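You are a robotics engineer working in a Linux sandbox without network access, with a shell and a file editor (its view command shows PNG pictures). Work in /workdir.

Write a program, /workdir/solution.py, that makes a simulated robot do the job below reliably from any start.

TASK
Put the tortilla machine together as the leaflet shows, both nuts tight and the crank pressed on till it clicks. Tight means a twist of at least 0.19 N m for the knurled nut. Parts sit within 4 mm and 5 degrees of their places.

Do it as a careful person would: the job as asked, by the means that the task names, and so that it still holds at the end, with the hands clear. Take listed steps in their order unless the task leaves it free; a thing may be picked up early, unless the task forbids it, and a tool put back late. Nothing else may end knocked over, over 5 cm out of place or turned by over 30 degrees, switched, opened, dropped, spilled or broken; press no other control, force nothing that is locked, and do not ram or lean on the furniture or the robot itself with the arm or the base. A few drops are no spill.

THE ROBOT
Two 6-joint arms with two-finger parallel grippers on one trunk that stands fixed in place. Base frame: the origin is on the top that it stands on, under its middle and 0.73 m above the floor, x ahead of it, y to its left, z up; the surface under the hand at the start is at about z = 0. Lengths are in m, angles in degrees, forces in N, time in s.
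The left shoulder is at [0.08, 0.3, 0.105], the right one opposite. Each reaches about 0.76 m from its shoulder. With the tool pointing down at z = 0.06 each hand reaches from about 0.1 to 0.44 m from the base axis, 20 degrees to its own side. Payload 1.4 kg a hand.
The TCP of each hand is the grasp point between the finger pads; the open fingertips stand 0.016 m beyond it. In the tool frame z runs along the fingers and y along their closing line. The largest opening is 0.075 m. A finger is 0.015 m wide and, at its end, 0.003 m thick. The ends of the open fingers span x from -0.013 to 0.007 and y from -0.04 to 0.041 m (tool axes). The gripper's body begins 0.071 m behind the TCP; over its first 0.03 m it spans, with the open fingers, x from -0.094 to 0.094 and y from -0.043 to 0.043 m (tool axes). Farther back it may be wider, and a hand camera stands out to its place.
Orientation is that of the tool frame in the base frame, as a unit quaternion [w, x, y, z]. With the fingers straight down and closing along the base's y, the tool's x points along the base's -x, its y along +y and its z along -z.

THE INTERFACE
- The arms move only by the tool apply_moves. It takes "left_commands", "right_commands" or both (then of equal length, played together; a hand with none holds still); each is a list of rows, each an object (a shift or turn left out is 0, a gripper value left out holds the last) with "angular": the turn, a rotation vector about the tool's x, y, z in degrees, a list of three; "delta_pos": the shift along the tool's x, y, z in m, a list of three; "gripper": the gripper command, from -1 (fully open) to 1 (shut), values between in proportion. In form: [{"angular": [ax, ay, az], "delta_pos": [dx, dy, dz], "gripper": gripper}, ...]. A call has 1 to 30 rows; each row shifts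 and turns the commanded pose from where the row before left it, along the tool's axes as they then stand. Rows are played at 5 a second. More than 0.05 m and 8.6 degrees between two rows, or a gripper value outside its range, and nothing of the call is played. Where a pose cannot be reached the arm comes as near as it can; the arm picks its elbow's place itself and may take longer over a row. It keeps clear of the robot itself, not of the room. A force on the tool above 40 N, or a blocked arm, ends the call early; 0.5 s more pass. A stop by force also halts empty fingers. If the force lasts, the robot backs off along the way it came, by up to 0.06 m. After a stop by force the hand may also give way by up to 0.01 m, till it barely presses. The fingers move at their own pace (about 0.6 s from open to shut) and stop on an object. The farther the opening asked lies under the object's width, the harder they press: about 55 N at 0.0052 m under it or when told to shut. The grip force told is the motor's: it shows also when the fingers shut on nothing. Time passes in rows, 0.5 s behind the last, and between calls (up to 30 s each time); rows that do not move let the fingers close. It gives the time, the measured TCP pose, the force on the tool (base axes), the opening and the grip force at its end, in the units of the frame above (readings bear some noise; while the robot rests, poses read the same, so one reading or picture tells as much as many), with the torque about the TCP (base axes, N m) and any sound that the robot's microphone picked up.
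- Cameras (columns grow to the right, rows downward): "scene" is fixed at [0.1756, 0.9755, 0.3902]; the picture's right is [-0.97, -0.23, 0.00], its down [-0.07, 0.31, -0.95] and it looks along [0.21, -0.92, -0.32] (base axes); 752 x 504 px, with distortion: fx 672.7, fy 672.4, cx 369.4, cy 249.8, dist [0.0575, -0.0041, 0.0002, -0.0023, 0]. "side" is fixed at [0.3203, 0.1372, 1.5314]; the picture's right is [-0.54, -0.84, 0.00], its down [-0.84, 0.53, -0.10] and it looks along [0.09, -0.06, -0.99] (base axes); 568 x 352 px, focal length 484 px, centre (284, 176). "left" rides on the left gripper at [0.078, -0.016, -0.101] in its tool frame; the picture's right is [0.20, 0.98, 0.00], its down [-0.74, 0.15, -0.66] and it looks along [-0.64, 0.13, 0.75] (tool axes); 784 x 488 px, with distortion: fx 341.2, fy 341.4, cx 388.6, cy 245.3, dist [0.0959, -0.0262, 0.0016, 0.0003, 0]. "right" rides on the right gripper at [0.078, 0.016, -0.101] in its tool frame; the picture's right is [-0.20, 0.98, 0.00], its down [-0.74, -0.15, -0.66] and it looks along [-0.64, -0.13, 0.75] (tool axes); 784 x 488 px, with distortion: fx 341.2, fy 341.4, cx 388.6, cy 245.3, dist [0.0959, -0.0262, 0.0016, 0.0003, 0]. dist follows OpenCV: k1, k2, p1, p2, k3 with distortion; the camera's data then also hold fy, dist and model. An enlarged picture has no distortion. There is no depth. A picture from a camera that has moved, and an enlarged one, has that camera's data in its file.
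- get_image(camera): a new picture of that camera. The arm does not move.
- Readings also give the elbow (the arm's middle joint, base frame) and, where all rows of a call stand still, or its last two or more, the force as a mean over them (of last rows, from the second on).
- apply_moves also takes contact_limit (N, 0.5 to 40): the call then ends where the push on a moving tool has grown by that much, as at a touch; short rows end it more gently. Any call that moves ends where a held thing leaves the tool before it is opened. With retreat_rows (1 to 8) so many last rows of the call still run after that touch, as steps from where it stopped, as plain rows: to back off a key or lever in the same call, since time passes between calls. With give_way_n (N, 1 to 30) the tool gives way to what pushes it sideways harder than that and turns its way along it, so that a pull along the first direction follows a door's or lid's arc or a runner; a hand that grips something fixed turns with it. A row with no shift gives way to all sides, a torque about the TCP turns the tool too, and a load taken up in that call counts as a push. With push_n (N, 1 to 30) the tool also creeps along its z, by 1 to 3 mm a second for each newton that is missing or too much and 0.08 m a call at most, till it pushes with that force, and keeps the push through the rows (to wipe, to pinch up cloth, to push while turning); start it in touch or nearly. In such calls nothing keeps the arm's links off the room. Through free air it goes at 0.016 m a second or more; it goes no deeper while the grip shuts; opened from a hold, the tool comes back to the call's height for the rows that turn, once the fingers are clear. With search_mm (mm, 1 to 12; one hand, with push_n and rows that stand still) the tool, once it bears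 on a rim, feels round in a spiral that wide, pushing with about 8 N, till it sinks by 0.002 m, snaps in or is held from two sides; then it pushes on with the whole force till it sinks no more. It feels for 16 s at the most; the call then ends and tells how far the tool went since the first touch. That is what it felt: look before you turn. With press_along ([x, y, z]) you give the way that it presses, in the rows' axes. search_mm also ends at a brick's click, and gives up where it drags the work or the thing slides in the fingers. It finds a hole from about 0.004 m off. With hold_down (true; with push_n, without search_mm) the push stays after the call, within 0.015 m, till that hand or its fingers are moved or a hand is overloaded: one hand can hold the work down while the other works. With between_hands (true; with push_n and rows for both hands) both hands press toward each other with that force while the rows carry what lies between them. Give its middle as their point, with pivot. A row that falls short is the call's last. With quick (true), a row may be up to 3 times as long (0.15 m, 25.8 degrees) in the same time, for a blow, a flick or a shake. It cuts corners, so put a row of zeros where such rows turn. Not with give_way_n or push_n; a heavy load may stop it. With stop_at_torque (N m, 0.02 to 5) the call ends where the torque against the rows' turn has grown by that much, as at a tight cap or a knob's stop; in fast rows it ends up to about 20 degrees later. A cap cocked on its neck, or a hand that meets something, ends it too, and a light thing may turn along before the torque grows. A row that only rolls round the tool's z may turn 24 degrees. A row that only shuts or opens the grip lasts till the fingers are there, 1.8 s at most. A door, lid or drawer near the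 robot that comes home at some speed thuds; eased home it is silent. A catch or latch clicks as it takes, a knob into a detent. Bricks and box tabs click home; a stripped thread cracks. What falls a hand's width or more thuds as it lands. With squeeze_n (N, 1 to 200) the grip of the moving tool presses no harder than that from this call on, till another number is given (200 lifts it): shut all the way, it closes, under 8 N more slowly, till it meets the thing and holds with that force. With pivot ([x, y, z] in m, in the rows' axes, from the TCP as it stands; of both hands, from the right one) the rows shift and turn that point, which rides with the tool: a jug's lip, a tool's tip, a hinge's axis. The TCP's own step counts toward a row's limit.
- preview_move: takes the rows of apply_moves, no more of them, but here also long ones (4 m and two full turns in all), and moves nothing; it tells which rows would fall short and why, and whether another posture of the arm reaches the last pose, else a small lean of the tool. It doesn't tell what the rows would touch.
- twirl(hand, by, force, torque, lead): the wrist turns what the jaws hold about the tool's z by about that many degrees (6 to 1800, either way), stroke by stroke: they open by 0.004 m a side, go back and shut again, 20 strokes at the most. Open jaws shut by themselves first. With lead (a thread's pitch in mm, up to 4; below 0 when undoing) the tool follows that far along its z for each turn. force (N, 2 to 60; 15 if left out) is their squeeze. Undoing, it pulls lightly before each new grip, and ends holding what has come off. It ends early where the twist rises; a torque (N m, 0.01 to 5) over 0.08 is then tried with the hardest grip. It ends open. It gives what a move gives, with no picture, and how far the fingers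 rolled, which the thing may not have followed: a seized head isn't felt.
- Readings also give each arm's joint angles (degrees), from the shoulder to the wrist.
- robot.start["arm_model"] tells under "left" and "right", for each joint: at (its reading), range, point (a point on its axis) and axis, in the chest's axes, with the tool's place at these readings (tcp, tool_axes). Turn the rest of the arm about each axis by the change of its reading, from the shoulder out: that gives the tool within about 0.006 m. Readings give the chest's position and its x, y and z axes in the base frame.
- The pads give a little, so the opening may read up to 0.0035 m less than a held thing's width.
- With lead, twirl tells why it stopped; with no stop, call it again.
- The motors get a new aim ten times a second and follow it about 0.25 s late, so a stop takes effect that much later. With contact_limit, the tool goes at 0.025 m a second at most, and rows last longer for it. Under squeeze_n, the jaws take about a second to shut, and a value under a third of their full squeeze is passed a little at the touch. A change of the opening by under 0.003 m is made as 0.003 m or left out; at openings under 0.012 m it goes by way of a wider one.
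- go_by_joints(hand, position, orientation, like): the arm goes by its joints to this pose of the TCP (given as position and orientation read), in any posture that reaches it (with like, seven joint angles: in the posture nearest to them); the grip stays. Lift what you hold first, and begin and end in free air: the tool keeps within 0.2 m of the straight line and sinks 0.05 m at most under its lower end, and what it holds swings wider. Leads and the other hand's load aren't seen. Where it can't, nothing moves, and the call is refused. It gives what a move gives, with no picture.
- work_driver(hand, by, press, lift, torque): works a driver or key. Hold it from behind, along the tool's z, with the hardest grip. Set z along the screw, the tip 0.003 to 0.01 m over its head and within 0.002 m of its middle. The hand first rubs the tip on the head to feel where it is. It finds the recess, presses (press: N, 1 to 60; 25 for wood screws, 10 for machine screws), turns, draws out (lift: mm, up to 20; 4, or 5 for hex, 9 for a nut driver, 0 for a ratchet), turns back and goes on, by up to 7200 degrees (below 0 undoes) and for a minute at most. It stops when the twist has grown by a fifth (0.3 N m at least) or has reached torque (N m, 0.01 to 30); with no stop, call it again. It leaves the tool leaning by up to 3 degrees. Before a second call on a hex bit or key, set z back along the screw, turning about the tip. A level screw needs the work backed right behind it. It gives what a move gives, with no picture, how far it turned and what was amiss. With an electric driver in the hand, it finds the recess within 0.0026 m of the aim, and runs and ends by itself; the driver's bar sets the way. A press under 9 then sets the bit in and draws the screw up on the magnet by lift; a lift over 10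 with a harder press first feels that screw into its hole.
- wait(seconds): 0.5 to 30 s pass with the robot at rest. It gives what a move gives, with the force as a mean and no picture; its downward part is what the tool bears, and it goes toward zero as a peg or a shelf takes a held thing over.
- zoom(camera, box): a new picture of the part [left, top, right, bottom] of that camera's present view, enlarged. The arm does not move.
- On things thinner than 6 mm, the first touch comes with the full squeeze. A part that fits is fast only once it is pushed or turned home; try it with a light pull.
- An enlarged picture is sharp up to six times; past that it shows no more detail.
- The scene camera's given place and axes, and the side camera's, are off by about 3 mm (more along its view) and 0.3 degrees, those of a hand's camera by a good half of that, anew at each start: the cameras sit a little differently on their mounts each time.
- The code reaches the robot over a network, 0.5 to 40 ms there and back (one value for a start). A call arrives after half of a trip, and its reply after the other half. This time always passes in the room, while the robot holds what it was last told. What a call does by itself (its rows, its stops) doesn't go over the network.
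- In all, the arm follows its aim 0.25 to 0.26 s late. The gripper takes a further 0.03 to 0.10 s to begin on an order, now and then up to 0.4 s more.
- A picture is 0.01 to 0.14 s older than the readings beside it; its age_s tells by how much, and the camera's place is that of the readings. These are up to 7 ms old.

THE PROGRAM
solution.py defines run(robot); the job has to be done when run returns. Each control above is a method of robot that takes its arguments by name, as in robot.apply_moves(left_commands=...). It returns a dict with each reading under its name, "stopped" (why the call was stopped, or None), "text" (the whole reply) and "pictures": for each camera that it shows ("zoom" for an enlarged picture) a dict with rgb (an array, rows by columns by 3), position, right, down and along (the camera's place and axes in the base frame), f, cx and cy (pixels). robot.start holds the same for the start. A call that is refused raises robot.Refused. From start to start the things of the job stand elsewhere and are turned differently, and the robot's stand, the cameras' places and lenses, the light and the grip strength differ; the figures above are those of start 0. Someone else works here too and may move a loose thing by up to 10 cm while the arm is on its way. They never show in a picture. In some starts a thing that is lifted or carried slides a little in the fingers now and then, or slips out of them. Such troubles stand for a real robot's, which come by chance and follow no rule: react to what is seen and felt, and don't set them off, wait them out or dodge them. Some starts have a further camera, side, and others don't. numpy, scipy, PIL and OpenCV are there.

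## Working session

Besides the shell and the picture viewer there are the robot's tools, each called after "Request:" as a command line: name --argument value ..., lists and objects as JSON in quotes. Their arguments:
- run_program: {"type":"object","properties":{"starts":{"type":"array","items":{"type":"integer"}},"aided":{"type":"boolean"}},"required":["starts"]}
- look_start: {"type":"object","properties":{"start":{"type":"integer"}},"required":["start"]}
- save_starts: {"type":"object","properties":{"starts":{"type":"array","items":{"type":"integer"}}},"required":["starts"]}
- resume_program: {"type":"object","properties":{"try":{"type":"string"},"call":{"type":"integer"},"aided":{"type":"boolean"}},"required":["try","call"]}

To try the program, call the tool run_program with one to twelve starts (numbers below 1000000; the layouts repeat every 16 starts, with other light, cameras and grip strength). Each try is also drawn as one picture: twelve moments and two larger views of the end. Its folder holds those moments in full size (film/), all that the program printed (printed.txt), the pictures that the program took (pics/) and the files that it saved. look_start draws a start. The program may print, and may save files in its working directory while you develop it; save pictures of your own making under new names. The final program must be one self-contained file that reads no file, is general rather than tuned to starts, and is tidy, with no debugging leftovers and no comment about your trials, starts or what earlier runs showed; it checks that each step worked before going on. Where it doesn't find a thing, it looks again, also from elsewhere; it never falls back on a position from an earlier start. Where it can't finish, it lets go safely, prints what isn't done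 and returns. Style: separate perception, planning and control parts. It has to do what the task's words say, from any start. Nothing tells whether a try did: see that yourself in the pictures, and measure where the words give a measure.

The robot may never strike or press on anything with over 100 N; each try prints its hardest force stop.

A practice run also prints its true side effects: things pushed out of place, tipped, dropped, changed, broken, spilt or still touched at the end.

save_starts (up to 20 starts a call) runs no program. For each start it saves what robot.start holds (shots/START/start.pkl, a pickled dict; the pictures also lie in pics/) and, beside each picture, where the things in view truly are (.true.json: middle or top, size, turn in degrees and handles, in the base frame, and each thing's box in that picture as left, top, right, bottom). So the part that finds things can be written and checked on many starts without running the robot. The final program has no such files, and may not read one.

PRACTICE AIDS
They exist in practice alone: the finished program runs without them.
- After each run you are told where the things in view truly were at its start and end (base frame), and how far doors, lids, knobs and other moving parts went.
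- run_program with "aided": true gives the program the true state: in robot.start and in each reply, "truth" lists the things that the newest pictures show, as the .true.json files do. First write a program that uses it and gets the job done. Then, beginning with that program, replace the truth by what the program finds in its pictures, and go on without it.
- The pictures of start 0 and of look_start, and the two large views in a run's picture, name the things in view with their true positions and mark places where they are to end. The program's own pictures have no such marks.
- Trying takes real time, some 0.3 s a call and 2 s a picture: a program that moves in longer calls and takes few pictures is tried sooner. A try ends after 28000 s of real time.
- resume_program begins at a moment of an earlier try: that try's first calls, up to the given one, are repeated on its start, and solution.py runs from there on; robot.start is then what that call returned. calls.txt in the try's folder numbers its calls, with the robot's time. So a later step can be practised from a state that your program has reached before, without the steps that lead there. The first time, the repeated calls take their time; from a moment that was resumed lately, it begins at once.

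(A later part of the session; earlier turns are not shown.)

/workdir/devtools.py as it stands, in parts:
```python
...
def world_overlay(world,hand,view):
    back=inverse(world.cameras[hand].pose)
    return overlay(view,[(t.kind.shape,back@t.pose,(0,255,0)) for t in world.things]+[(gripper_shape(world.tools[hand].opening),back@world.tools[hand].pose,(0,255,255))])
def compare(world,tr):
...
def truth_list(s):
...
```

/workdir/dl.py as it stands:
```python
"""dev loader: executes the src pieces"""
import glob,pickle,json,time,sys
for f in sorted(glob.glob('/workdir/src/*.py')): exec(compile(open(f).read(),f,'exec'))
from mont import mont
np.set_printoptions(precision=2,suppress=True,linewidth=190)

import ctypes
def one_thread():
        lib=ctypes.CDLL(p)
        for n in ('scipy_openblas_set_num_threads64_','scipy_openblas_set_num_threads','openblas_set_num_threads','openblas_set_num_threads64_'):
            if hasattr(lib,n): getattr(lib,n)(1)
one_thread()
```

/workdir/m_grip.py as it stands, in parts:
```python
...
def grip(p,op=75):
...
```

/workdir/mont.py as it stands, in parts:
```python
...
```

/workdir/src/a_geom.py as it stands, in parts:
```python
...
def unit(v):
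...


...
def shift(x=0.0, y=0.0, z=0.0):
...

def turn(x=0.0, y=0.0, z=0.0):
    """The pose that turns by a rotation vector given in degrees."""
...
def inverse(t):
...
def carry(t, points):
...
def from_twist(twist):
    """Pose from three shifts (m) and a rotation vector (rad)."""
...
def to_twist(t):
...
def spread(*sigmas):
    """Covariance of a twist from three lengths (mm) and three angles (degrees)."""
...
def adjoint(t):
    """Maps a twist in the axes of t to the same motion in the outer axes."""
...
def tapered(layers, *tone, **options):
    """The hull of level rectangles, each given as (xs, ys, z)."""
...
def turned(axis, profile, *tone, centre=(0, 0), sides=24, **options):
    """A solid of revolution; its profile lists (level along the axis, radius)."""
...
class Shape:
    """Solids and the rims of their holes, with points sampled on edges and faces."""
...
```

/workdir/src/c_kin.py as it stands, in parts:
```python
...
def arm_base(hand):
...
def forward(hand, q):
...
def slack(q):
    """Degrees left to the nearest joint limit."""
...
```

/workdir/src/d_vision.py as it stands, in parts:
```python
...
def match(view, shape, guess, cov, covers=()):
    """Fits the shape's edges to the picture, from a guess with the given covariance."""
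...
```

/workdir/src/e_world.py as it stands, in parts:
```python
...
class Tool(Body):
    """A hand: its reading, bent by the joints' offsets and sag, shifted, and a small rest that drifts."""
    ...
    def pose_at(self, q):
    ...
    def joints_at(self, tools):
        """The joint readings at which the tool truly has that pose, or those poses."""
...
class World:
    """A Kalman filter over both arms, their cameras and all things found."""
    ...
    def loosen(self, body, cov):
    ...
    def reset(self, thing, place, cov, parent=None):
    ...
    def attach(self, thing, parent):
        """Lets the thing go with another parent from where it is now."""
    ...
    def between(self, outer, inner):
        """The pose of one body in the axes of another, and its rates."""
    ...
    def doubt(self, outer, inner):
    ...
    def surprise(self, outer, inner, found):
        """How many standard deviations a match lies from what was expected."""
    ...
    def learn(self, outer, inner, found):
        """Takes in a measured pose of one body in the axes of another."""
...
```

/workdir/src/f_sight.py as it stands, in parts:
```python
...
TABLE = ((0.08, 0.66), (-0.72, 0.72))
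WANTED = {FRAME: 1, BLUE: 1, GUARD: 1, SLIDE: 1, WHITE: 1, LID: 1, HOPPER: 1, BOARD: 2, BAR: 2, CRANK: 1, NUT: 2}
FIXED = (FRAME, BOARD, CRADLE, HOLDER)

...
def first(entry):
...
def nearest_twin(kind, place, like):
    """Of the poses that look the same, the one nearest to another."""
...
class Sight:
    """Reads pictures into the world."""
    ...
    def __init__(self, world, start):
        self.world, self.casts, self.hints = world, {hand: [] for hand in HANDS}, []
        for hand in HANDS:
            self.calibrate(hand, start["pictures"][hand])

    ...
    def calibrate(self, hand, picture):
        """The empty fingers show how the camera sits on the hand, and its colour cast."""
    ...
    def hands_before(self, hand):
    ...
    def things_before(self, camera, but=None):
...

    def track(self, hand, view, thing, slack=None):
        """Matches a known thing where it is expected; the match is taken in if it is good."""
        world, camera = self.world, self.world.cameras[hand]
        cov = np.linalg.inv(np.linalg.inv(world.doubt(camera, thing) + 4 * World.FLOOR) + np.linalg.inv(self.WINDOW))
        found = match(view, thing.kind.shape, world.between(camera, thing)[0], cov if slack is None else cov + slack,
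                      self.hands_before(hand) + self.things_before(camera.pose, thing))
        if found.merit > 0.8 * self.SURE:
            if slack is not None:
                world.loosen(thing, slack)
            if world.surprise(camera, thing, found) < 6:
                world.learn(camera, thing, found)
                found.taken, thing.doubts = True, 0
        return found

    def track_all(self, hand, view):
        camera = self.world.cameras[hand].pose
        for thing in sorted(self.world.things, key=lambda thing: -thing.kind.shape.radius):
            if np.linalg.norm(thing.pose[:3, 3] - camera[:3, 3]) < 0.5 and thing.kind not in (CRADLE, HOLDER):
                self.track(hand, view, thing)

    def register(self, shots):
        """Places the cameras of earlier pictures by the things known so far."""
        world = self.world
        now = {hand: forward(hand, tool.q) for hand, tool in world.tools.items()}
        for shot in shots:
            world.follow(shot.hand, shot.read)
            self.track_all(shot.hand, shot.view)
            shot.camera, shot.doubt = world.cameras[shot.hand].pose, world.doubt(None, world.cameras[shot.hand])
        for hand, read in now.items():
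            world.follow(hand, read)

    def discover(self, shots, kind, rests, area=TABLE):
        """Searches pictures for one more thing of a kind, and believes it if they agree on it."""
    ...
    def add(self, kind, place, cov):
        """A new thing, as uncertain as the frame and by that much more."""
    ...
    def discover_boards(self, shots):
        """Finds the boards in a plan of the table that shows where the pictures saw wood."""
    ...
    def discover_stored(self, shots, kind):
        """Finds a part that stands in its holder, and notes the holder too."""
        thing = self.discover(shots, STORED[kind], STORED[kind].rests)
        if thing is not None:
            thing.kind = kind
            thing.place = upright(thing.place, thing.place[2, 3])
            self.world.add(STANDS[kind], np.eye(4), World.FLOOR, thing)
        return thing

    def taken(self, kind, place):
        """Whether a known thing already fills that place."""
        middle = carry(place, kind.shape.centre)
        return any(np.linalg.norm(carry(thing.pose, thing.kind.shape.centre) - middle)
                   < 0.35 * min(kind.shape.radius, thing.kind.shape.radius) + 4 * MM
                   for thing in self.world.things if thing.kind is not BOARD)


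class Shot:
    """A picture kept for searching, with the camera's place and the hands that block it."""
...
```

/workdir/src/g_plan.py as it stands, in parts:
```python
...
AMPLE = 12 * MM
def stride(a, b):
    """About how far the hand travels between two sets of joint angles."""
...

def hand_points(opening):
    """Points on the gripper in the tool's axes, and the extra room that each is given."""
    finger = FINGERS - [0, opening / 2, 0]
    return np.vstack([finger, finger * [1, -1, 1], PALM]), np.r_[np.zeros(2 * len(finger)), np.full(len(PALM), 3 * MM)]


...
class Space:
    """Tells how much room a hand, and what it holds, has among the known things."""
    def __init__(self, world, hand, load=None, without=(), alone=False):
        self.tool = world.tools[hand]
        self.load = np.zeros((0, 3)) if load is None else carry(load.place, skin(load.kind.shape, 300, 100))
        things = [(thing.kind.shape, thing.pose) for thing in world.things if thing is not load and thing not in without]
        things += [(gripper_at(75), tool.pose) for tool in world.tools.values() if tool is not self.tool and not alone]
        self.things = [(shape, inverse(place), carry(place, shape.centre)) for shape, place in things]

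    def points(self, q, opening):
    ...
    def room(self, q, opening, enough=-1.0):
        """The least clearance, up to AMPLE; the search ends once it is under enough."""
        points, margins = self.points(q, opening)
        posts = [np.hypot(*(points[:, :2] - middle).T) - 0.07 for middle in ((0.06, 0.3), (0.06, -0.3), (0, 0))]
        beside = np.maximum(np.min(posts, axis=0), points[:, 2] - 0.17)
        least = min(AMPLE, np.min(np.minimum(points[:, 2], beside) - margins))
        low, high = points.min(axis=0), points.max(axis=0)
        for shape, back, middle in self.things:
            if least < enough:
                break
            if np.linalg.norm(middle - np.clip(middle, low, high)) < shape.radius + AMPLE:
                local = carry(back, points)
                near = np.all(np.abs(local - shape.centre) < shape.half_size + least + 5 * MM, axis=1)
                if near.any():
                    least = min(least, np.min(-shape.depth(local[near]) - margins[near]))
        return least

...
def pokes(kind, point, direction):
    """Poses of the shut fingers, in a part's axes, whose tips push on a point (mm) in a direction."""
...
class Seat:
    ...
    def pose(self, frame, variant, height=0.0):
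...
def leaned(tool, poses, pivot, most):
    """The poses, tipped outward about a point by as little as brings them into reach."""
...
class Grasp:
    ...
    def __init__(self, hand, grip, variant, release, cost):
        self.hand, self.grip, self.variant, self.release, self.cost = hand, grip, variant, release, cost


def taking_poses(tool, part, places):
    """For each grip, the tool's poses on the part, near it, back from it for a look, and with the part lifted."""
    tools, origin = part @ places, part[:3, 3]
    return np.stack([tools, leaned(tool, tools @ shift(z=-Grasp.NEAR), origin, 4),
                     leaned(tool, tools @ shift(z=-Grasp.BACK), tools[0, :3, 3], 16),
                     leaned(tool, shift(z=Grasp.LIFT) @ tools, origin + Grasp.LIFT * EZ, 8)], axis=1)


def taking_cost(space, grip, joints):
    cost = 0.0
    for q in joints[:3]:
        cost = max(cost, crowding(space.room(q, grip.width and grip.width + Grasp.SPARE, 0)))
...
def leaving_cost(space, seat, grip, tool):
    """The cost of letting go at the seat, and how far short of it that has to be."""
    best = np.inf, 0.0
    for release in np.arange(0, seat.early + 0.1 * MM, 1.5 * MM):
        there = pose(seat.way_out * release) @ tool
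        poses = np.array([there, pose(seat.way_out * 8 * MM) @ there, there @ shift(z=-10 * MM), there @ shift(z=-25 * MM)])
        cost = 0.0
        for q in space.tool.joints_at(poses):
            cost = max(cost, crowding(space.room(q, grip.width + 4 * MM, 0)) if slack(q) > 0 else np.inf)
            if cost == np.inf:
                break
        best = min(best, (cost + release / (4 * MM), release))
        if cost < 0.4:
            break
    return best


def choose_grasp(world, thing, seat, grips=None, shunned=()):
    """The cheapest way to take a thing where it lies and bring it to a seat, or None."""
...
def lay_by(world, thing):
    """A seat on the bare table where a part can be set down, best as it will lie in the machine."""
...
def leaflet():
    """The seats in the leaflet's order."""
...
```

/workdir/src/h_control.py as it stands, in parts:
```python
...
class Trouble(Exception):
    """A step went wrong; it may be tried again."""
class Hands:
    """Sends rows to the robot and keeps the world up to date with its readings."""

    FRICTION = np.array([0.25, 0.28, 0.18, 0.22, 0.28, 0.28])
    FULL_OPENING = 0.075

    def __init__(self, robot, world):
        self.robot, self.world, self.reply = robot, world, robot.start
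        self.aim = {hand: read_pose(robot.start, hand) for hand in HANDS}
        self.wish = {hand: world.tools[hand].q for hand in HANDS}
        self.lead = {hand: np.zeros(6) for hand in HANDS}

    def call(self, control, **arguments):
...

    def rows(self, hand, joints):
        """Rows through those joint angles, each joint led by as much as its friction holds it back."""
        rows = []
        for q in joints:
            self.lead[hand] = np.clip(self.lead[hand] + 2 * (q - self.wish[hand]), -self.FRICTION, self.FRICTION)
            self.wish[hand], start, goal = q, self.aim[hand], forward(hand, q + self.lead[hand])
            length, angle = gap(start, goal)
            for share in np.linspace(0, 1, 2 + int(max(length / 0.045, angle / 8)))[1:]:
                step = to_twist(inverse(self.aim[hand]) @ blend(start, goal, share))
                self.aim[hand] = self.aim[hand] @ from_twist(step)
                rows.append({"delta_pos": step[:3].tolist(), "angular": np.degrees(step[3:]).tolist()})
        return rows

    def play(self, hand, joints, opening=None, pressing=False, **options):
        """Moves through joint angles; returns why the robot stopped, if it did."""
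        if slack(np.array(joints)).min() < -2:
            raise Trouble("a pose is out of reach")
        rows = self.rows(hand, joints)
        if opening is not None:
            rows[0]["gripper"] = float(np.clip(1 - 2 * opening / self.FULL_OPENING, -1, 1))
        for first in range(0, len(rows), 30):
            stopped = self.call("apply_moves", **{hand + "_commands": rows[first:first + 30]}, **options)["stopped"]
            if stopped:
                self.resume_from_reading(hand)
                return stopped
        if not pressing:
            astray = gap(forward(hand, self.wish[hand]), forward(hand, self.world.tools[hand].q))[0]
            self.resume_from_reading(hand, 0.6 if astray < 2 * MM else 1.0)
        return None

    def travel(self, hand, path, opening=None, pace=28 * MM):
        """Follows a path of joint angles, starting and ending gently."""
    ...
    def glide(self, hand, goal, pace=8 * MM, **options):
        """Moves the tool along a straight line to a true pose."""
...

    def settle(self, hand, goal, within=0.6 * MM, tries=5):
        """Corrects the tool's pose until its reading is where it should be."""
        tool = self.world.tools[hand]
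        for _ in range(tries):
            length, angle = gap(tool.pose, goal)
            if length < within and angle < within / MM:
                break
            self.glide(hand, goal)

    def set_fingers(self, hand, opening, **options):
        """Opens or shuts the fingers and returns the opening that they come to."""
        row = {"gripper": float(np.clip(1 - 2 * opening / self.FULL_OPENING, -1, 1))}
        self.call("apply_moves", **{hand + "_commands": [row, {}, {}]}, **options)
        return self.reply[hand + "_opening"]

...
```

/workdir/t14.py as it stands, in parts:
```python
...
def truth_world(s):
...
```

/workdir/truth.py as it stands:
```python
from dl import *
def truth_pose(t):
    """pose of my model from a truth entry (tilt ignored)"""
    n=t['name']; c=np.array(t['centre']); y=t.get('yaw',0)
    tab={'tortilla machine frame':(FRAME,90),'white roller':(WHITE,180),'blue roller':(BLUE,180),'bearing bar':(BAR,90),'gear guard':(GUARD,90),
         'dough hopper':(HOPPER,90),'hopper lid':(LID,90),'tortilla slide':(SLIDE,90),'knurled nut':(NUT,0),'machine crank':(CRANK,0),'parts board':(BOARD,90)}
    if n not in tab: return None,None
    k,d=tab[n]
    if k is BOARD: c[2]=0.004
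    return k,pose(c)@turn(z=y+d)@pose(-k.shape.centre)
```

View /workdir/v/a.jpg

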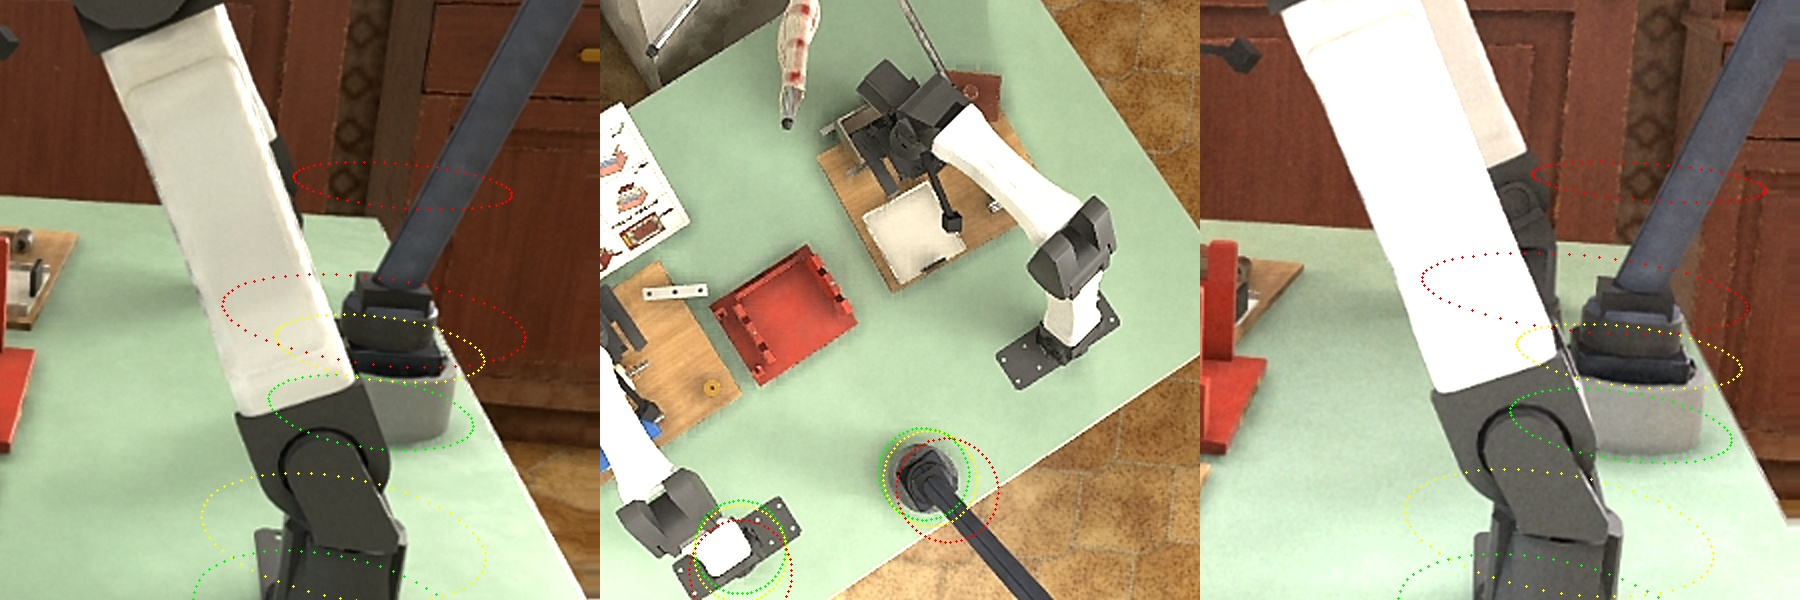

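```bash
cd /workdir && python - <<'EOF'
s=open('src/g_plan.py').read()
s=s.replace('''

def hand_points(opening):''','''
TRUNK = Shape([turned(2, [(0, 60), (50, 60), (108, 44)], sides=12),
               tapered([((-22, 22), (-22, 22), 108), ((-190, -146), (-22, 22), 450)])], spacing=0.1)
ARM_FOOT = Shape([turned(2, [(0, 62), (160, 62)], sides=12)], spacing=0.1)


def hand_points(opening):''')
s=s.replace('''        self.things = [(shape, inverse(place), carry(place, shape.centre)) for shape, place in things]''','''        things += [(TRUNK, np.eye(4))] + [(ARM_FOOT, shift(*arm_base(name)[:2])) for name in HANDS]
        self.things = [(shape, inverse(place), carry(place, shape.centre)) for shape, place in things]''')
s=s.replace('''        posts = [np.hypot(*(points[:, :2] - middle).T) - 0.07 for middle in ((0.06, 0.3), (0.06, -0.3), (0, 0))]
        beside = np.maximum(np.min(posts, axis=0), points[:, 2] - 0.17)
        least = min(AMPLE, np.min(np.minimum(points[:, 2], beside) - margins))
''','''        least = min(AMPLE, np.min(points[:, 2] - margins))
''')
open('src/g_plan.py','w').write(s)
EOF
(python t14.py 0 1 2 3 4 5 6 7 > v/a.txt 2>&1 & python t14.py 8 9 10 11 12 13 14 15 > v/b.txt 2>&1; wait); cat v/a.txt v/b.txt | awk '/^start/{printf "\n%s:",$2; next} /direct/{printf " [via %s]",$2; next} {match($0,/ [lr] c[0-9.]+/); n=substr($0,3,5); printf " %s%s%s",n,substr($0,RSTART,RLENGTH), ($0~/NONE/?" NONE":($0~/NOPATH/?" NOPATH":""))}'; echo; grep -h guard v/a.txt v/b.txt | head -16
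```

```text
0: white l c0.2 blue  l c4.8 beari l c1.6 beari l c4.3 nut   l c1.3 nut   l c0.9 gear  l c6.6 hoppe r c2.8 lid   r c1.6 slide l c0.7 push  r c2.8 crank r c3.0 press r c2.9
1: white l c0.2 blue  l c4.8 beari l c1.2 beari l c1.0 nut   l c1.6 nut   l c0.9 gear  l c6.6 hoppe r c1.9 lid   r c2.7 slide r c2.6 push  r c2.8 crank r c3.0 press r c2.9
2: white l c1.0 blue  l c6.3 beari l c1.0 beari l c0.9 nut   l c1.1 nut   l c0.7 gear  l c6.4 hoppe l c1.1 lid   r c3.6 slide l c0.9 push  l c2.8 crank r c4.1 press r c2.9
3: white l c0.2 blue  l c5.3 beari l c1.0 beari l c0.9 nut   l c1.3 nut   l c0.8 gear  l c6.6 hoppe r c1.9 lid   r c1.7 slide r c0.9 push  r c2.8 crank r c4.1 press r c2.9
4: white l c0.2 blue  l c4.8 beari l c1.3 beari l c1.2 nut   l c1.8 nut   l c1.2 gear  l c6.9 hoppe r c1.9 lid   r c0.9 slide r c0.9 NOPATH push  l c2.8 crank r c2.5 press r c2.9
5: white l c0.2 blue  l c4.8 beari l c1.2 beari l c0.9 nut   l c1.6 nut   l c0.9 gear  l c6.6 hoppe r c2.5 lid   r c3.8 slide r c0.9 push  r c2.8 crank r c3.0 press r c2.9
6: white l c0.5 blue  l c4.8 beari r c1.9 beari l c7.0 nut   r c0.8 nut   l c4.6 gear  l c7.4 hoppe r c3.0 lid   r c2.4 slide r c2.6 NOPATH push  l c2.8 crank r c3.5 press r c2.9
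7: white l c0.2 blue  l c4.8 beari l c1.2 beari l c0.9 nut   l c1.6 nut   l c1.1 gear  l c6.6 hoppe r c1.9 lid   r c3.0 slide r c0.9 NOPATH push  r c2.8 crank r c3.0 press r c2.9
8: white l c0.2 blue  l c4.8 beari l c1.2 beari l c0.9 nut   l c1.6 nut   l c0.9 gear  l c6.6 hoppe r c2.1 lid   r c4.1 slide r c0.9 NOPATH push  r c2.8 crank r c3.0 press r c2.9
9: white l c0.2 blue  l c4.8 beari l c1.2 beari l c1.8 nut   l c1.6 nut   l c1.1 gear  l c6.6 hoppe r c2.2 lid   r c2.9 slide l c0.5 push  r c2.8 crank r c3.0 press r c2.9
10: white l c0.2 blue  l c4.8 beari l c1.2 beari l c0.9 nut   l c1.3 nut   l c1.1 gear  l c6.6 hoppe r c1.9 lid   r c3.2 slide r c0.9 NOPATH push  r c2.8 crank r c3.0 press r c2.9
11: white l c1.0 blue  l c6.3 beari l c1.0 beari l c0.9 nut   l c1.1 nut   l c0.7 gear  l c6.4 hoppe l c2.1 lid   r c1.6 slide l c0.9 push  l c2.8 crank r c4.1 press r c2.9
12: white l c1.0 blue  l c6.3 beari l c1.0 beari l c0.9 nut   l c1.1 nut   l c0.9 gear  l c6.4 hoppe l c1.9 lid   r c1.6 slide l c0.9 push  l c2.8 crank r c4.1 press r c2.9
13: white l c0.2 blue  l c4.8 beari l c1.8 beari l c0.9 nut   l c1.3 nut   l c1.5 gear  l c6.6 hoppe r c2.5 lid   r c3.8 slide l c0.9 push  r c2.8 crank r c3.0 press r c2.9
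14: white l c0.5 blue  l c4.8 beari r c1.2 beari l c1.2 nut   r c0.8 nut   l c1.4 gear  l c7.4 hoppe r c1.9 lid   r c1.6 slide r c3.2 NOPATH push  l c2.8 crank r c2.2 press r c2.9
15: white l c0.2 blue  l c4.8 beari l c1.3 beari l c2.3 nut   r c1.5 nut   l c5.0 gear  l c6.9 hoppe r c2.1 lid   r c2.5 slide r c2.6 NOPATH push  l c2.9 crank r c3.1 press r c2.9
  gear guard   l c6.6 rel3.0 w12 at [-39  -4 105] z [ 0.   0.2 -1. ] [ 0.2  0.  -1. ] sl 6 21 room 12.0 1.6 over -14 2 1s
  gear guard   l c6.6 rel3.0 w12 at [-39  -4 105] z [ 0.   0.2 -1. ] [ 0.2  0.  -1. ] sl 6 21 room 12.0 1.6 over -14 2 1s
  gear guard   l c6.4 rel7.5 w12 at [-29  -4 104] z [ 0.   0.3 -0.9] [ 0.3  0.  -0.9] sl 9 31 room 12.0 1.9 over -14 2 1s
  gear guard   l c6.6 rel7.5 w12 at [-29  -4 104] z [-0.   0.3 -0.9] [ 0.3  0.  -0.9] sl 8 31 room 12.0 1.9 over -9 2 1s
  gear guard   l c6.9 rel7.5 w12 at [ 31  -4 104] z [ 0.   0.3 -0.9] [ 0.3  0.  -0.9] sl 7 27 room 12.0 1.9 over -15 2 1s
  gear guard   l c6.6 rel3.0 w12 at [-39  -4 105] z [ 0.   0.2 -1. ] [ 0.2  0.  -1. ] sl 6 21 room 12.0 1.6 over -14 2 1s
  gear guard   l c7.4 rel7.5 w12 at [ 31  -4 104] z [ 0.   0.3 -0.9] [ 0.3  0.  -0.9] sl 5 23 room 12.0 1.9 over -17 2 1s
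  gear guard   l c6.6 rel3.0 w12 at [-39  -4 105] z [ 0.   0.2 -1. ] [ 0.2  0.  -1. ] sl 6 21 room 12.0 1.6 over -14 2 1s
  gear guard   l c6.6 rel3.0 w12 at [-39  -4 105] z [ 0.   0.2 -1. ] [ 0.2  0.  -1. ] sl 6 21 room 12.0 1.6 over -14 2 1s
  gear guard   l c6.6 rel3.0 w12 at [-39  -4 105] z [ 0.   0.2 -1. ] [ 0.2  0.  -1. ] sl 6 21 room 12.0 1.6 over -14 2 1s
  gear guard   l c6.6 rel3.0 w12 at [-39  -4 105] z [ 0.   0.2 -1. ] [ 0.2  0.  -1. ] sl 6 21 room 12.0 1.6 over -14 2 1s
  gear guard   l c6.4 rel7.5 w12 at [-29  -4 104] z [ 0.   0.3 -0.9] [ 0.3  0.  -0.9] sl 9 31 room 12.0 1.9 over -14 2 1s
  gear guard   l c6.4 rel7.5 w12 at [-29  -4 104] z [ 0.   0.3 -0.9] [ 0.3  0.  -0.9] sl 9 31 room 12.0 1.9 over -14 2 1s
  gear guard   l c6.6 rel3.0 w12 at [-39  -4 105] z [ 0.   0.2 -1. ] [ 0.2  0.  -1. ] sl 6 21 room 12.0 1.6 over -14 2 1s
  gear guard   l c7.4 rel7.5 w12 at [ 31  -4 104] z [ 0.   0.3 -0.9] [ 0.3  0.  -0.9] sl 5 23 room 12.0 1.9 over -17 3 1s
  gear guard   l c6.9 rel7.5 w12 at [ 31  -4 104] z [ 0.   0.3 -0.9] [ 0.3  0.  -0.9] sl 7 27 room 12.0 1.9 over -10 2 1s
```

```bash
cd /workdir && cat > t15.py <<'EOF'
from t14 import *
s=4
w=truth_world(s); frame=w.all(FRAME)[0]; used=[]
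for seat in leaflet():
    th=[t for t in w.all(seat.kind) if t not in used][0]; used.append(th)
    if seat.kind is SLIDE: break
    th.place=seat.pose(frame,np.eye(4))
g=choose_grasp(w,th,seat); tool=w.tools[g.hand]
L=taking_poses(tool,th.pose,g.grip.place[None])[0,3]; Q=seat.pose(frame,g.variant,seat.stops[0])@g.grip.place
th.parent,th.place=tool,inverse(g.grip.place); sp=Space(w,g.hand,th)
a,b=tool.joints_at(L),tool.joints_at(Q); print(g.grip.width,a,b,sp.room(a,g.grip.width),sp.room(b,g.grip.width))
for z in (5,10,20,40,80): print(z,sp.room(tool.joints_at(at(z=z)@L),.006),sp.room(tool.joints_at(at(z=z)@Q),.006))
for t in np.linspace(0,1,21):
    q=a+t*(b-a); print(round(sp.room(q,.006)*1e3,1),(tool.pose_at(q)@th.place)[:3,3]*1e3)
EOF
python t15.py
```

```text
0.0384 [ 24.9  -23.76 139.11  38.29 104.88  27.4 ] [ 84.95   4.39 117.63  55.07 119.87  84.17] 0.012 -0.02846637070838284
5 0.012 -0.023466370708382724
10 0.012 -0.019455010763874996
20 0.012 -0.01667192343342617
40 0.012 -0.02027999999998608
80 0.012 -0.002754992131706849
12.0 [ 345.   -230.     36.25]
12.0 [ 342.27 -217.58   35.49]
12.0 [ 339.03 -205.23   34.74]
12.0 [ 335.27 -192.97   33.99]
12.0 [ 331.01 -180.82   33.26]
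6.5 [ 326.23 -168.8    32.53]
0.8 [ 320.94 -156.92   31.81]
-6.0 [ 315.14 -145.21   31.1 ]
-4.7 [ 308.83 -133.69   30.39]
-6.0 [ 302.02 -122.37   29.68]
-5.6 [ 294.7  -111.27   28.98]
-5.8 [ 286.88 -100.43   28.28]
-5.8 [278.57 -89.85  27.58]
-5.6 [269.76 -79.57  26.88]
-5.2 [260.47 -69.6   26.18]
-5.5 [250.71 -59.96  25.48]
-5.7 [240.47 -50.68  24.77]
-14.1 [229.77 -41.78  24.06]
-23.1 [218.62 -33.29  23.35]
-25.7 [207.02 -25.22  22.63]
-28.5 [195.  -17.6  21.9]
```

```bash
cd /workdir
python - <<'EOF'
s=open('src/g_plan.py').read()
s=s.replace('''    best = np.inf, 0.0
    for release in np.arange''','''    best, hover = (np.inf, 0.0), space.tool.joints_at(pose(seat.way_out * seat.stops[0]) @ tool)
    if space.room(hover, grip.width, 3 * MM) < 3 * MM:
        return best
    for release in np.arange''')
open('src/g_plan.py','w').write(s)

s=open('src/f_sight.py').read()
a=s.index('    def track(self'); b=s.index('    def register(self')
s=s[:a]+'''    def track(self, hand, view, thing, slack=None):
        """Matches a known thing where it is expected, and with slack also around there; takes a good match in."""
        world, camera = self.world, self.world.cameras[hand]
        shape, guess = thing.kind.shape, world.between(camera, thing)[0]
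        covers = self.hands_before(hand) + self.things_before(camera.pose, thing)
        cov = np.linalg.inv(np.linalg.inv(world.doubt(camera, thing) + 4 * World.FLOOR) + np.linalg.inv(self.WINDOW))
        found = match(view, shape, guess, cov, covers)
        if slack is not None:
            wide = max((match(view, shape, guess, cov + share * slack, covers) for share in (0.15, 1, 1)),
                       key=lambda other: other.merit)
            if wide.merit > self.SURE and (wide.merit > found.merit + 0.04 or world.surprise(camera, thing, wide) > 6 > 0
                                           and world.surprise(camera, thing, found) > 6):
                world.loosen(thing, slack)
                found = wide
        if found.merit > 0.8 * self.SURE and world.surprise(camera, thing, found) < 6:
            world.learn(camera, thing, found)
            found.taken, thing.doubts = True, 0
        return found

    def track_all(self, hand, view, sought=None, slack=None):
        """Tracks the things in view, large ones first; returns the match of the one sought."""
        camera, matches = inverse(self.world.cameras[hand].pose), {}
        for thing in sorted(self.world.things, key=lambda thing: (thing.kind not in FIXED, thing is not sought,
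                                                                  -thing.kind.shape.radius)):
            middle = carry(camera @ thing.pose, thing.kind.shape.centre)
            if thing is sought or np.linalg.norm(middle) < 0.5 and middle[2] > 0 and thing.kind not in STANDS.values():
                matches[thing] = self.track(hand, view, thing, slack if thing is sought else None)
        return matches.get(sought)

'''+s[b:]
s=s.replace("or world.surprise(camera, thing, wide) > 6 > 0\n                                           and world.surprise(camera, thing, found) > 6)","or world.surprise(camera, thing, found) > 6)")
s=s.replace('''WANTED = {FRAME: 1, BLUE: 1, GUARD: 1, SLIDE: 1, WHITE: 1, LID: 1, HOPPER: 1, BOARD: 2, BAR: 2, CRANK: 1, NUT: 2}
''','''WANTED = {FRAME: 1, SLIDE: 1, BLUE: 1, HOPPER: 1, GUARD: 1, WHITE: 1, LID: 1, BAR: 2, NUT: 2, CRANK: 1}
''')
s=s.replace('''    def taken(self, kind, place):''','''    def missing(self):
        return [kind for kind, count in WANTED.items() for _ in range(count - len(self.world.all(kind)))]

    def discover_missing(self, shots, area=TABLE):
        """Searches the pictures for all that is not yet known, the plainest things first."""
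        for kind in self.missing():
            if kind is not FRAME and not self.world.all(FRAME):
                return
            thing = self.discover_stored(shots, kind) if kind in STANDS and not self.has_stand(kind) else None
            for rests in (kind.rests[:1], kind.rests[1:]):
                if thing is None and rests:
                    thing = self.discover(shots, kind, rests, area)
            if thing is not None and kind in (FRAME, HOPPER) and area is TABLE:
                self.register(shots)
        if not self.world.all(BOARD):
            self.discover_boards(shots)
        self.register(shots)

    def has_stand(self, kind):
        return kind in self.stands

    def taken(self, kind, place):''')
s=s.replace('''            self.world.add(STANDS[kind], np.eye(4), World.FLOOR, thing)
''','''            self.stands[kind] = self.world.add(STANDS[kind], np.eye(4), World.FLOOR, thing)
''')
s=s.replace("kind in STANDS and not self.has_stand(kind)","kind in STANDS and kind not in self.stands").replace('''    def has_stand(self, kind):
        return kind in self.stands

''','')
s=s.replace("self.world, self.casts, self.hints = world, {hand: [] for hand in HANDS}, []","self.world, self.casts, self.hints, self.stands = world, {hand: [] for hand in HANDS}, [], {}")
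open('src/f_sight.py','w').write(s)

s=open('src/h_control.py').read()
a=s.index('    def settle(self'); b=s.index('    def set_fingers')
s=s[:a]+'''    def settle(self, hand, goal, within=0.5 * MM, tries=3):
        """Brings the tool to a true pose exactly; a fading dither frees the joints of their friction."""
        tool = self.world.tools[hand]
        if gap(tool.pose, goal)[0] > 5 * MM:
            self.glide(hand, goal)
        for _ in range(tries):
            length, angle = gap(tool.pose, goal)
            if length < within and angle < 0.4:
                break
            self.lead[hand] = np.zeros(6)
            dither = self.DITHER * np.linspace(1, 0, 9) * (-1) ** np.arange(9)
            self.play(hand, tool.joints_at(goal) + dither[:, None] * [1, 1, -1, 1, 1, 1], lead=False)

'''+s[b:]
s=s.replace("    FULL_OPENING = 0.075","    DITHER, FULL_OPENING = 0.5, 0.075")
s=s.replace("def rows(self, hand, joints):","def rows(self, hand, joints, lead):")
s=s.replace("self.lead[hand] = np.clip(self.lead[hand] + 2 * (q - self.wish[hand]), -self.FRICTION, self.FRICTION)","self.lead[hand] = lead * np.clip(self.lead[hand] + 2 * (q - self.wish[hand]), -self.FRICTION, self.FRICTION)")
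s=s.replace("pressing=False, **options):","pressing=False, lead=True, **options):").replace("rows = self.rows(hand, joints)","rows = self.rows(hand, joints, lead)")
s=s.replace("            self.lead[hand] = np.zeros(6)\n            dither","            dither")
open('src/h_control.py','w').write(s)
EOF
grep -n "dither\|def \|alt" runs/015_start0/printed.txt | head -5; sed -n 1,200p solution.py | head -80; head -5 runs/015_start0/calls.txt
```

```text
import sys; sys.path.insert(0,'/workdir')
from dl import *
def run(robot):
    w=World(robot.start); H=Hands(robot,w); log=[]
    for h in HANDS: H.travel(h,[np.array([w.tools[h].q[0],-2,88,82,90,0.])],opening=0)
    for h in HANDS:
        for q in ([60,-8,92,83,90,0],[20,-8,92,83,90,0],[-20,-8,92,83,90,0],[-15,8,81,84,90,0],[12,8,81,84,90,0],[40,8,81,84,90,0]):
            q=np.array(q,float); H.travel(h,[q]); p=H.picture(h)
            log.append((h,{k:v for k,v in H.reply.items() if k not in('pictures','text')},p,H.reply.get('truth')))
        H.travel(h,[np.array([0,-8,92,83,90,0.])])
    pickle.dump(log,open('log.pkl','wb'))
    h='left'; g=pose((0.32,0.05,0.19))@turn(z=-44)@turn(y=152); t=w.tools[h]; H.travel(h,[t.joints_at(g)]); R=[]
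    F=Hands.FRICTION
    for mode in ('lead','nolead','dither','small','slow'):
        H.FRICTION=F*(1 if mode in('lead','slow') else 0)
        for k in range(10):
            g2=shift(*np.random.normal(size=3)*0.0015)@g; q=t.joints_at(g2)
            for rep in range(2):
                if mode in('lead','nolead'): H.glide(h,g2)
                elif mode=='slow': H.glide(h,g2,pace=0.0004)
                else:
                    A=1 if mode=='dither' else 0.5
                    H.play(h,[q+A*(-1)**i*(1-i/10) for i in range(10)]+[q])
                R.append((mode,rep,t.q-q,t.pose[:3,3]-g2[:3,3],H.aim[h],t.q))
    pickle.dump(R,open('ctl.pkl','wb'))
1 2.8 s apply_moves
2 5.7 s apply_moves
3 10.0 s apply_moves
4 10.0 s get_image
5 13.4 s apply_moves
```

```bash
cd /workdir && cat > src/i_job.py <<'EOF'


# =============================================================================
# Control: handling single parts
# =============================================================================

class Lost(Trouble):
    """A part is not where it was believed to be."""


class Worker:
    """Looks for parts, takes them and sets them into seats."""

    PARK = np.array([-30, -8, 92, 83, 90, 0.0])
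    OUTLOOKS = np.array([[50, -30, 125, 85, 90, 0], [60, -8, 92, 83, 90, 0], [38, 8, 81, 84, 90, 0],
                         [20, -8, 92, 83, 90, 0], [5, 8, 81, 84, 90, 0], [-28, 8, 81, 84, 90, 0],
                         [-25, -30, 125, 85, 90, 0], [-25, -8, 92, 83, 90, 0]], float)
    MOVED, SLID = spread(7, 7, 3, 4, 4, 7), spread(5, 0.5, 5, 2, 8, 2)

    def __init__(self, robot):
        self.world = World(robot.start)
        self.sight = Sight(self.world, robot.start)
        self.hands = Hands(robot, self.world)
        self.shunned = set()

    @property
    def frame(self):
        return self.world.all(FRAME)[0]

    def load(self, hand):
        return next((thing for thing in self.world.things if thing.parent is self.world.tools[hand]), None)

    # --- moving and looking ---

    def go(self, hand, q, opening=None):
        """Brings a hand to joint angles by a free way, with the other hand parked."""
        for name, goal in ((other_hand(hand), self.PARK), (hand, q)):
            if stride(self.hands.wish[name], goal) > (MM if name == hand else 40 * MM):
                wanted = opening if name == hand else None
                space = Space(self.world, name, self.load(name))
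                path = space.path(self.hands.wish[name], goal, max(wanted or 0, self.world.tools[name].opening))
                self.hands.travel(name, path, wanted)

    def look(self, hand, thing=None, slack=None):
        """Takes a picture; tells whether it shows the thing where it is believed to be, or within the slack."""
        view = self.sight.view(hand, self.hands.picture(hand))
        found = self.sight.track_all(hand, view, thing, slack)
        return found is not None and found.taken

    def shot(self, hand, q):
        self.go(hand, q, 0.0)
        picture = self.hands.picture(hand)
        self.sight.calibrate(hand, picture)
        view = self.sight.view(hand, picture)
        self.sight.track_all(hand, view)
        return Shot(self.sight, hand, view)

    def survey(self):
        """Looks over the whole table and finds the frame and the parts."""
        for hand, tool in self.world.tools.items():
            self.hands.travel(hand, [np.r_[tool.q[0], -2, 88, 82, 90, 0], self.PARK], 0.0)
        self.sight.discover_missing([self.shot(hand, q) for hand in HANDS for q in self.OUTLOOKS])

    # --- taking ---

    def approach(self, thing, seat, grips=None):
        """Brings a hand near a thing and makes sure where it lies; returns the grasp."""
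        for _ in range(4):
            grasp = choose_grasp(self.world, thing, seat, grips, self.shunned)
            if grasp is None:
                return None
            tool, planned = self.world.tools[grasp.hand], self.world.between(self.frame, thing)[0]
            self.go(grasp.hand, tool.joints_at(grasp.poses(tool, thing)[2]), grasp.opening)
            if not self.look(grasp.hand, thing, self.MOVED):
                raise Lost(f"the {thing.kind.name} is not where it was")
            length, angle = gap(planned, self.world.between(self.frame, thing)[0])
            if length < 4 * MM and angle < 6:
                break
        self.hands.glide(grasp.hand, grasp.poses(tool, thing)[1])
        if not self.look(grasp.hand, thing, self.MOVED):
            raise Lost(f"the {thing.kind.name} is not where it was")
        return grasp

    def take(self, thing, grasp):
        """Grips a thing from near by and lifts it."""
        world, hands, hand = self.world, self.hands, grasp.hand
        tool = world.tools[hand]
        hands.settle(hand, grasp.poses(tool, thing)[1], MM, 1)
        hands.glide(hand, grasp.poses(tool, thing)[0], 4 * MM)
        hands.settle(hand, grasp.poses(tool, thing)[0], MM, 1)
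        if thing.kind in self.sight.stands:
            world.attach(self.sight.stands[thing.kind], None)
        lifted = grasp.poses(tool, thing)[3]
        excess = hands.set_fingers(hand, 0.0) - grasp.grip.width
        if not -4 * MM < excess < 2 * MM:
            self.let_go(hand, grasp)
            raise Lost(f"the fingers did not close on the {thing.kind.name}")
        off = to_twist(inverse(tool.pose) @ thing.pose @ grasp.grip.place) * [1, 0, 1, 0, 1, 0]
        world.reset(thing, from_twist(off) @ inverse(grasp.grip.place),
                    grasp.in_part_axes(spread(0.8, 0.3, 0.8, 1.2, 1.2, 1.2)), tool)
        world.loosen(tool, Tool.REST)
        hands.glide(hand, lifted, 5 * MM)
        self.check_hold(thing, grasp)

    def check_hold(self, thing, grasp):
        """Looks how the thing now sits in the fingers."""
        self.world.loosen(thing, grasp.in_part_axes(spread(0.3, 0.05, 0.3, 0.2, 0.4, 0.2)))
        if not self.look(grasp.hand, thing, grasp.in_part_axes(self.SLID)):
            raise Lost(f"the {thing.kind.name} is not in the fingers")

    # --- setting down ---

    def goal(self, thing, seat, grasp, height):
        """The tool's pose at which the thing held is that far from its seat."""
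        return seat.pose(self.frame, grasp.variant, height) @ inverse(thing.place)

    def line_up(self, thing, seat, grasp, height, within):
        tool = self.world.tools[grasp.hand]
        for _ in range(4):
            self.hands.settle(grasp.hand, self.goal(thing, seat, grasp, height), 0.7 * within)
            self.check_hold(thing, grasp)
            if mismatch(thing.kind, thing.pose, seat.pose(self.frame, grasp.variant, height)) < within:
                break

    def lower(self, thing, seat, grasp, start, end):
        """Moves the thing held toward its seat; returns the height at which it came to rest."""
        tool, way = self.world.tools[grasp.hand], self.frame.pose[:3, :3] @ seat.way_out
        count = int(np.ceil((start - end) / (5 * MM)))
        for height in np.linspace(start, end, count + 1)[1:]:
            goal = self.goal(thing, seat, grasp, height)
            self.hands.glide(grasp.hand, goal, 2.5 * MM, pressing=True)
            lag = (tool.pose[:3, 3] - goal[:3, 3]) @ way
            if lag > 2.8 * MM:
                break
        return height + lag

    def wiggle(self, thing, seat, grasp, height):
        """Presses lightly and circles until the thing sinks; tells whether it did."""
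        tool, way = self.world.tools[grasp.hand], self.frame.pose[:3, :3] @ unit(seat.way_out)
        first_axis = unit(np.cross(way, [1, 0.3, 0.2]))
        pressed = self.goal(thing, seat, grasp, height - 4 * MM)
        for radius in (1.3 * MM, 2.3 * MM, 3.3 * MM):
            turns = [turn(*angle * way)[:3, :3] for angle in range(0, 361, 36)]
            ring = [pose(radius * axes @ first_axis) @ pressed for axes in turns]
            self.hands.play(grasp.hand, tool.joints_at(np.array(ring + [pressed])), pressing=True)
            if (tool.pose[:3, 3] - pressed[:3, 3]) @ way < 2 * MM:
                return True
        return False

    def insert(self, thing, seat, grasp):
        """Brings the thing held into its seat."""
        tool = self.world.tools[grasp.hand]
        self.go(grasp.hand, tool.joints_at(self.goal(thing, seat, grasp, seat.stops[0])))
        self.check_hold(thing, grasp)
        for _ in range(3):
            self.line_up(thing, seat, grasp, seat.stops[-1], 0.6 * MM)
            height = self.lower(thing, seat, grasp, seat.stops[-1], grasp.release - MM)
            for _ in range(3):
                if height < grasp.release + 2 * MM or not self.wiggle(thing, seat, grasp, height):
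                    break
                height = self.lower(thing, seat, grasp, height - 2 * MM, grasp.release - MM)
            self.hands.relax(grasp.hand)
            self.check_hold(thing, grasp)
            if mismatch(thing.kind, thing.pose, seat.pose(self.frame, grasp.variant, grasp.release)) < 3.5 * MM:
                return
            self.hands.glide(grasp.hand, self.goal(thing, seat, grasp, seat.stops[-1]), 4 * MM)
        raise Trouble(f"the {seat.name} does not go in")

    def let_go(self, hand, grasp):
        """Opens the fingers a little and draws the hand back."""
        tool, thing = self.world.tools[hand], self.load(hand)
        if thing is not None:
            self.world.attach(thing, self.frame)
            self.world.loosen(thing, spread(1, 1, 1 + grasp.release / MM, 1.5, 1.5, 1.5))
        self.hands.set_fingers(hand, grasp.grip.width + 4 * MM)
        self.world.loosen(tool, Tool.REST)
        back = leaned(tool, np.array([tool.pose @ shift(z=-step * MM) for step in (6, 12, 18, 25, 32)]), tool.pose[:3, 3], 12)
        self.hands.play(hand, tool.joints_at(back))


def other_hand(hand):
    return HANDS[hand == HANDS[0]]


def mismatch(kind, place, wanted):
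    """How far the farthest corner of a part is from where it is wanted."""
    corners = kind.shape.corners
    return np.linalg.norm(carry(nearest_twin(kind, place, wanted), corners) - carry(wanted, corners), axis=1).max()


class Job(Worker):
    """The leaflet's steps."""

    def __init__(self, robot):
        super().__init__(robot)
        self.seats = leaflet()

    def fit(self, seat):
        placed = [other.part for other in self.seats]
        things = [thing for thing in self.world.all(seat.kind) if thing not in placed]
        grasps = [choose_grasp(self.world, thing, seat) for thing in things]
        thing = things[np.argmin([np.inf if grasp is None else grasp.cost for grasp in grasps])]
        grasp = self.approach(thing, seat)
        self.take(thing, grasp)
        self.insert(thing, seat, grasp)
        self.let_go(grasp.hand, grasp)
        thing.place = shift(*-seat.way_out * grasp.release * (seat.way_out[2] == 1)) @ thing.place
        self.look(grasp.hand, thing, spread(2, 2, 3, 3, 3, 3))
        seat.part = thing
EOF
python - <<'EOF'
s=open('/workdir/src/g_plan.py').read()
s=s.replace('''        self.hand, self.grip, self.variant, self.release, self.cost = hand, grip, variant, release, cost

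''','''        self.hand, self.grip, self.variant, self.release, self.cost = hand, grip, variant, release, cost

    @property
    def opening(self):
        return self.grip.width and self.grip.width + self.SPARE

    def poses(self, tool, thing):
        return taking_poses(tool, thing.pose, self.grip.place[None])[0]

    def in_part_axes(self, cov):
        """A covariance given about the tool's axes, in those of the part held."""
        return adjoint(self.grip.place) @ cov @ adjoint(self.grip.place).T

''')
open('/workdir/src/g_plan.py','w').write(s)
s=open('/workdir/src/h_control.py').read()
s=s.replace('''    def set_fingers''','''    def relax(self, hand):
        """Takes back the part of the command that only presses."""
        self.play(hand, [self.world.tools[hand].q] * 2, lead=False)

    def set_fingers''')
open('/workdir/src/h_control.py','w').write(s)
EOF
cat > devrun.py <<'EOF'
"""dev harness: logging, overlays, checkpoints"""
import os,io,traceback
from devtools import *
import dl
KINDS={('K',n):k for n,k in vars(dl).items() if isinstance(k,Kind)}
class Pk(pickle.Pickler):
    def persistent_id(s,o):
        if isinstance(o,Kind): return [n for n,k in KINDS.items() if k is o][0] if o in KINDS.values() else ('S',o.name)
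        if isinstance(o,Proxy): return ('R','')
class Un(pickle.Unpickler):
    def persistent_load(s,p):
        p=tuple(p)
        return s.robot if p[0]=='R' else KINDS[p] if p[0]=='K' else [k for k in STORED.values() if k.name==p[1]][0]
class Proxy:
    def __init__(s,r): s.r=r; s.n=0; s.start=r.start; s.Refused=r.Refused; s.t=0; s.truth=None
    def __getattr__(s,name):
        f=getattr(s.r,name)
        def g(**k):
            s.n+=1; rep=f(**k); s.t=rep.get('t',s.t)
            if rep.get('truth') and name in('get_image',): s.truth=rep['truth']
            if rep.get('stopped'): log('STOP',name,rep['stopped'])
            if 'ound' in rep.get('text',''):
                for l in rep['text'].split('\n'):
                    if 'sound' in l.lower(): log('SOUND',l)
            return rep
        return g
CUR={}
def log(*a):
    r=CUR.get('r'); line='[%d %.0fs] '%(r.n,r.t) if r else ''
    with open('log.txt','a') as f: print(line+' '.join(map(str,a)),file=f)
def mm(T): t=to_twist(T); return '(%.1f %.1f %.1f|%.1f %.1f %.1f)'%(*t[:3]*1e3,*np.degrees(t[3:]))
def sig(C): d=np.sqrt(np.diag(C)); return 's(%.1f %.1f %.1f|%.1f %.1f %.1f)'%(*d[:3]*1e3,*np.degrees(d[3:]))
def wrap(cls,name,before=None,after=None):
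    f=getattr(cls,name)
    def g(s,*a,**k):
        if before: before(s,*a,**k)
        out=f(s,*a,**k)
        if after: after(s,out,*a,**k)
        return out
    setattr(cls,name,g)
def after_track_all(s,out,hand,view,sought=None,slack=None):
    r=CUR['r']
    if r.n!=CUR.get('lastpic'):
        CUR['lastpic']=r.n; os.makedirs('ov',exist_ok=True); cv2.imwrite('ov/%04d.jpg'%r.n,world_overlay(s.world,hand,view),[1,88])
    if sought is not None:
        w=s.world; fr=w.all(FRAME)[0]
        log(' look',hand[0],sought.kind.name,'merit %.2f'%out.merit,'' if out.taken else 'NOT TAKEN','moved',mm(inverse(CUR['before'])@w.between(fr,sought)[0]),'at',mm(w.between(fr,sought)[0]),sig(w.doubt(fr,sought)),'frame %.2f'%CUR.get('fm',-1))
def before_track_all(s,hand,view,sought=None,slack=None):
    CUR['fm']=-1
    if sought is not None: CUR['before']=s.world.between(s.world.all(FRAME)[0],sought)[0]
def after_track(s,out,hand,view,thing,slack=None):
    if thing.kind is FRAME: CUR['fm']=out.merit*(1 if out.taken else -1)
wrap(Sight,'track_all',before_track_all,after_track_all); wrap(Sight,'track',None,after_track)
wrap(Hands,'set_fingers',None,lambda s,out,hand,o,**k:log(' fingers',hand[0],'%.1f -> %.1f'%(o*1e3,out*1e3),'F',s.reply[hand+'_gripper_force']))
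def force(s,hand): return np.round(s.hands.reply.get(hand+'_contact_force'),0)
wrap(Worker,'lower',None,lambda s,out,thing,seat,grasp,a,b:log(' lower %.1f->%.1f: %.1f'%(a*1e3,b*1e3,out*1e3),force(s,grasp.hand)))
wrap(Worker,'wiggle',None,lambda s,out,thing,seat,grasp,h:log(' wiggle',out))
def after_approach(s,g,thing,seat,grips=None):
    if g is None: log('approach: no grasp'); return
    log('approach',seat.name,g.hand,'c%.1f rel%.1f w%.1f'%(g.cost,g.release*1e3,g.grip.width*1e3),mm(g.grip.place))
wrap(Worker,'approach',None,after_approach)
def save(job,tag):
    r=CUR['r']; os.makedirs('st',exist_ok=True); rep=job.hands.reply; job.hands.reply={k:v for k,v in rep.items() if k!='pictures'}
    with open('st/%d.pkl'%r.n,'wb') as f: Pk(f).dump(job)
    log('== checkpoint',tag)
def load(path,robot):
    with open(path,'rb') as f: u=Un(f); u.robot=robot; return u.load()
def begin(robot,resume=None):
    r=Proxy(robot); CUR['r']=r
    if resume:
        job=load('/workdir/runs/%s/st/%d.pkl'%resume,r); r.n=resume[1]
        fresh=leaflet()
        for a,b in zip(fresh,job.seats): a.part=b.part
        job.seats=fresh
    else: job=Job(r)
    return job
def survey(job):
    t0=time.time(); job.survey(); s=int(os.getcwd().split('start')[-1].split('_')[0])
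    log('survey %.0fs'%(time.time()-t0),compare(job.world,truth_list(s))); save(job,'survey')
def guarded(f):
    def run(robot):
        try: f(robot)
        except Exception: log(traceback.format_exc())
    return run
EOF
cat > solution.py <<'EOF'
import sys; sys.path.insert(0,'/workdir')
from devrun import *
@guarded
def run(robot):
    job=begin(robot); survey(job)
    for seat in job.seats[:4]:
        job.fit(seat); save(job,seat.name)
EOF
python -c "import devrun"
```

```text
(no output)
```

```bash
cd /workdir && python -c "
from devrun import *
for q in Worker.OUTLOOKS: T=forward('left',q); print(q,T[:3,3],T[:3,2])
"
```

```text
[ 50. -30. 125.  85.  90.   0.] [0.12 0.23 0.13] [-0.  0. -1.]
[60. -8. 92. 83. 90.  0.] [0.18 0.1  0.21] [ 0.11 -0.19 -0.97]
[38.  8. 81. 84. 90.  0.] [0.29 0.12 0.19] [ 0.1  -0.08 -0.99]
[20. -8. 92. 83. 90.  0.] [0.28 0.22 0.21] [ 0.21 -0.08 -0.97]
[ 5.  8. 81. 84. 90.  0.] [0.35 0.28 0.19] [ 0.12 -0.01 -0.99]
[-28.   8.  81.  84.  90.   0.] [0.31 0.43 0.19] [ 0.11  0.06 -0.99]
[-25. -30. 125.  85.  90.   0.] [0.14 0.34 0.13] [ 0. -0. -1.]
[-25.  -8.  92.  83.  90.   0.] [0.27 0.4  0.21] [ 0.2   0.1  -0.97]
```

```bash
cd /workdir && python -c "
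from devrun import *
for q in ([50,-22,112,84,90,0],[50,-18,110,85,90,0]): T=forward('left',np.array(q,float)); print(q,T[:3,3],T[:3,2],np.hypot(*(T[:2,3]-[.06,.3])))
" && sed -i 's/-30, 125, 85, 90, 0/-19, 110, 85, 90, 0/g' src/i_job.py
```

```text
[50, -22, 112, 84, 90, 0] [0.15 0.19 0.17] [ 0.07 -0.08 -0.99] 0.14746308566521232
[50, -18, 110, 85, 90, 0] [0.16 0.18 0.17] [ 0.03 -0.04 -1.  ] 0.15400086666282056
```

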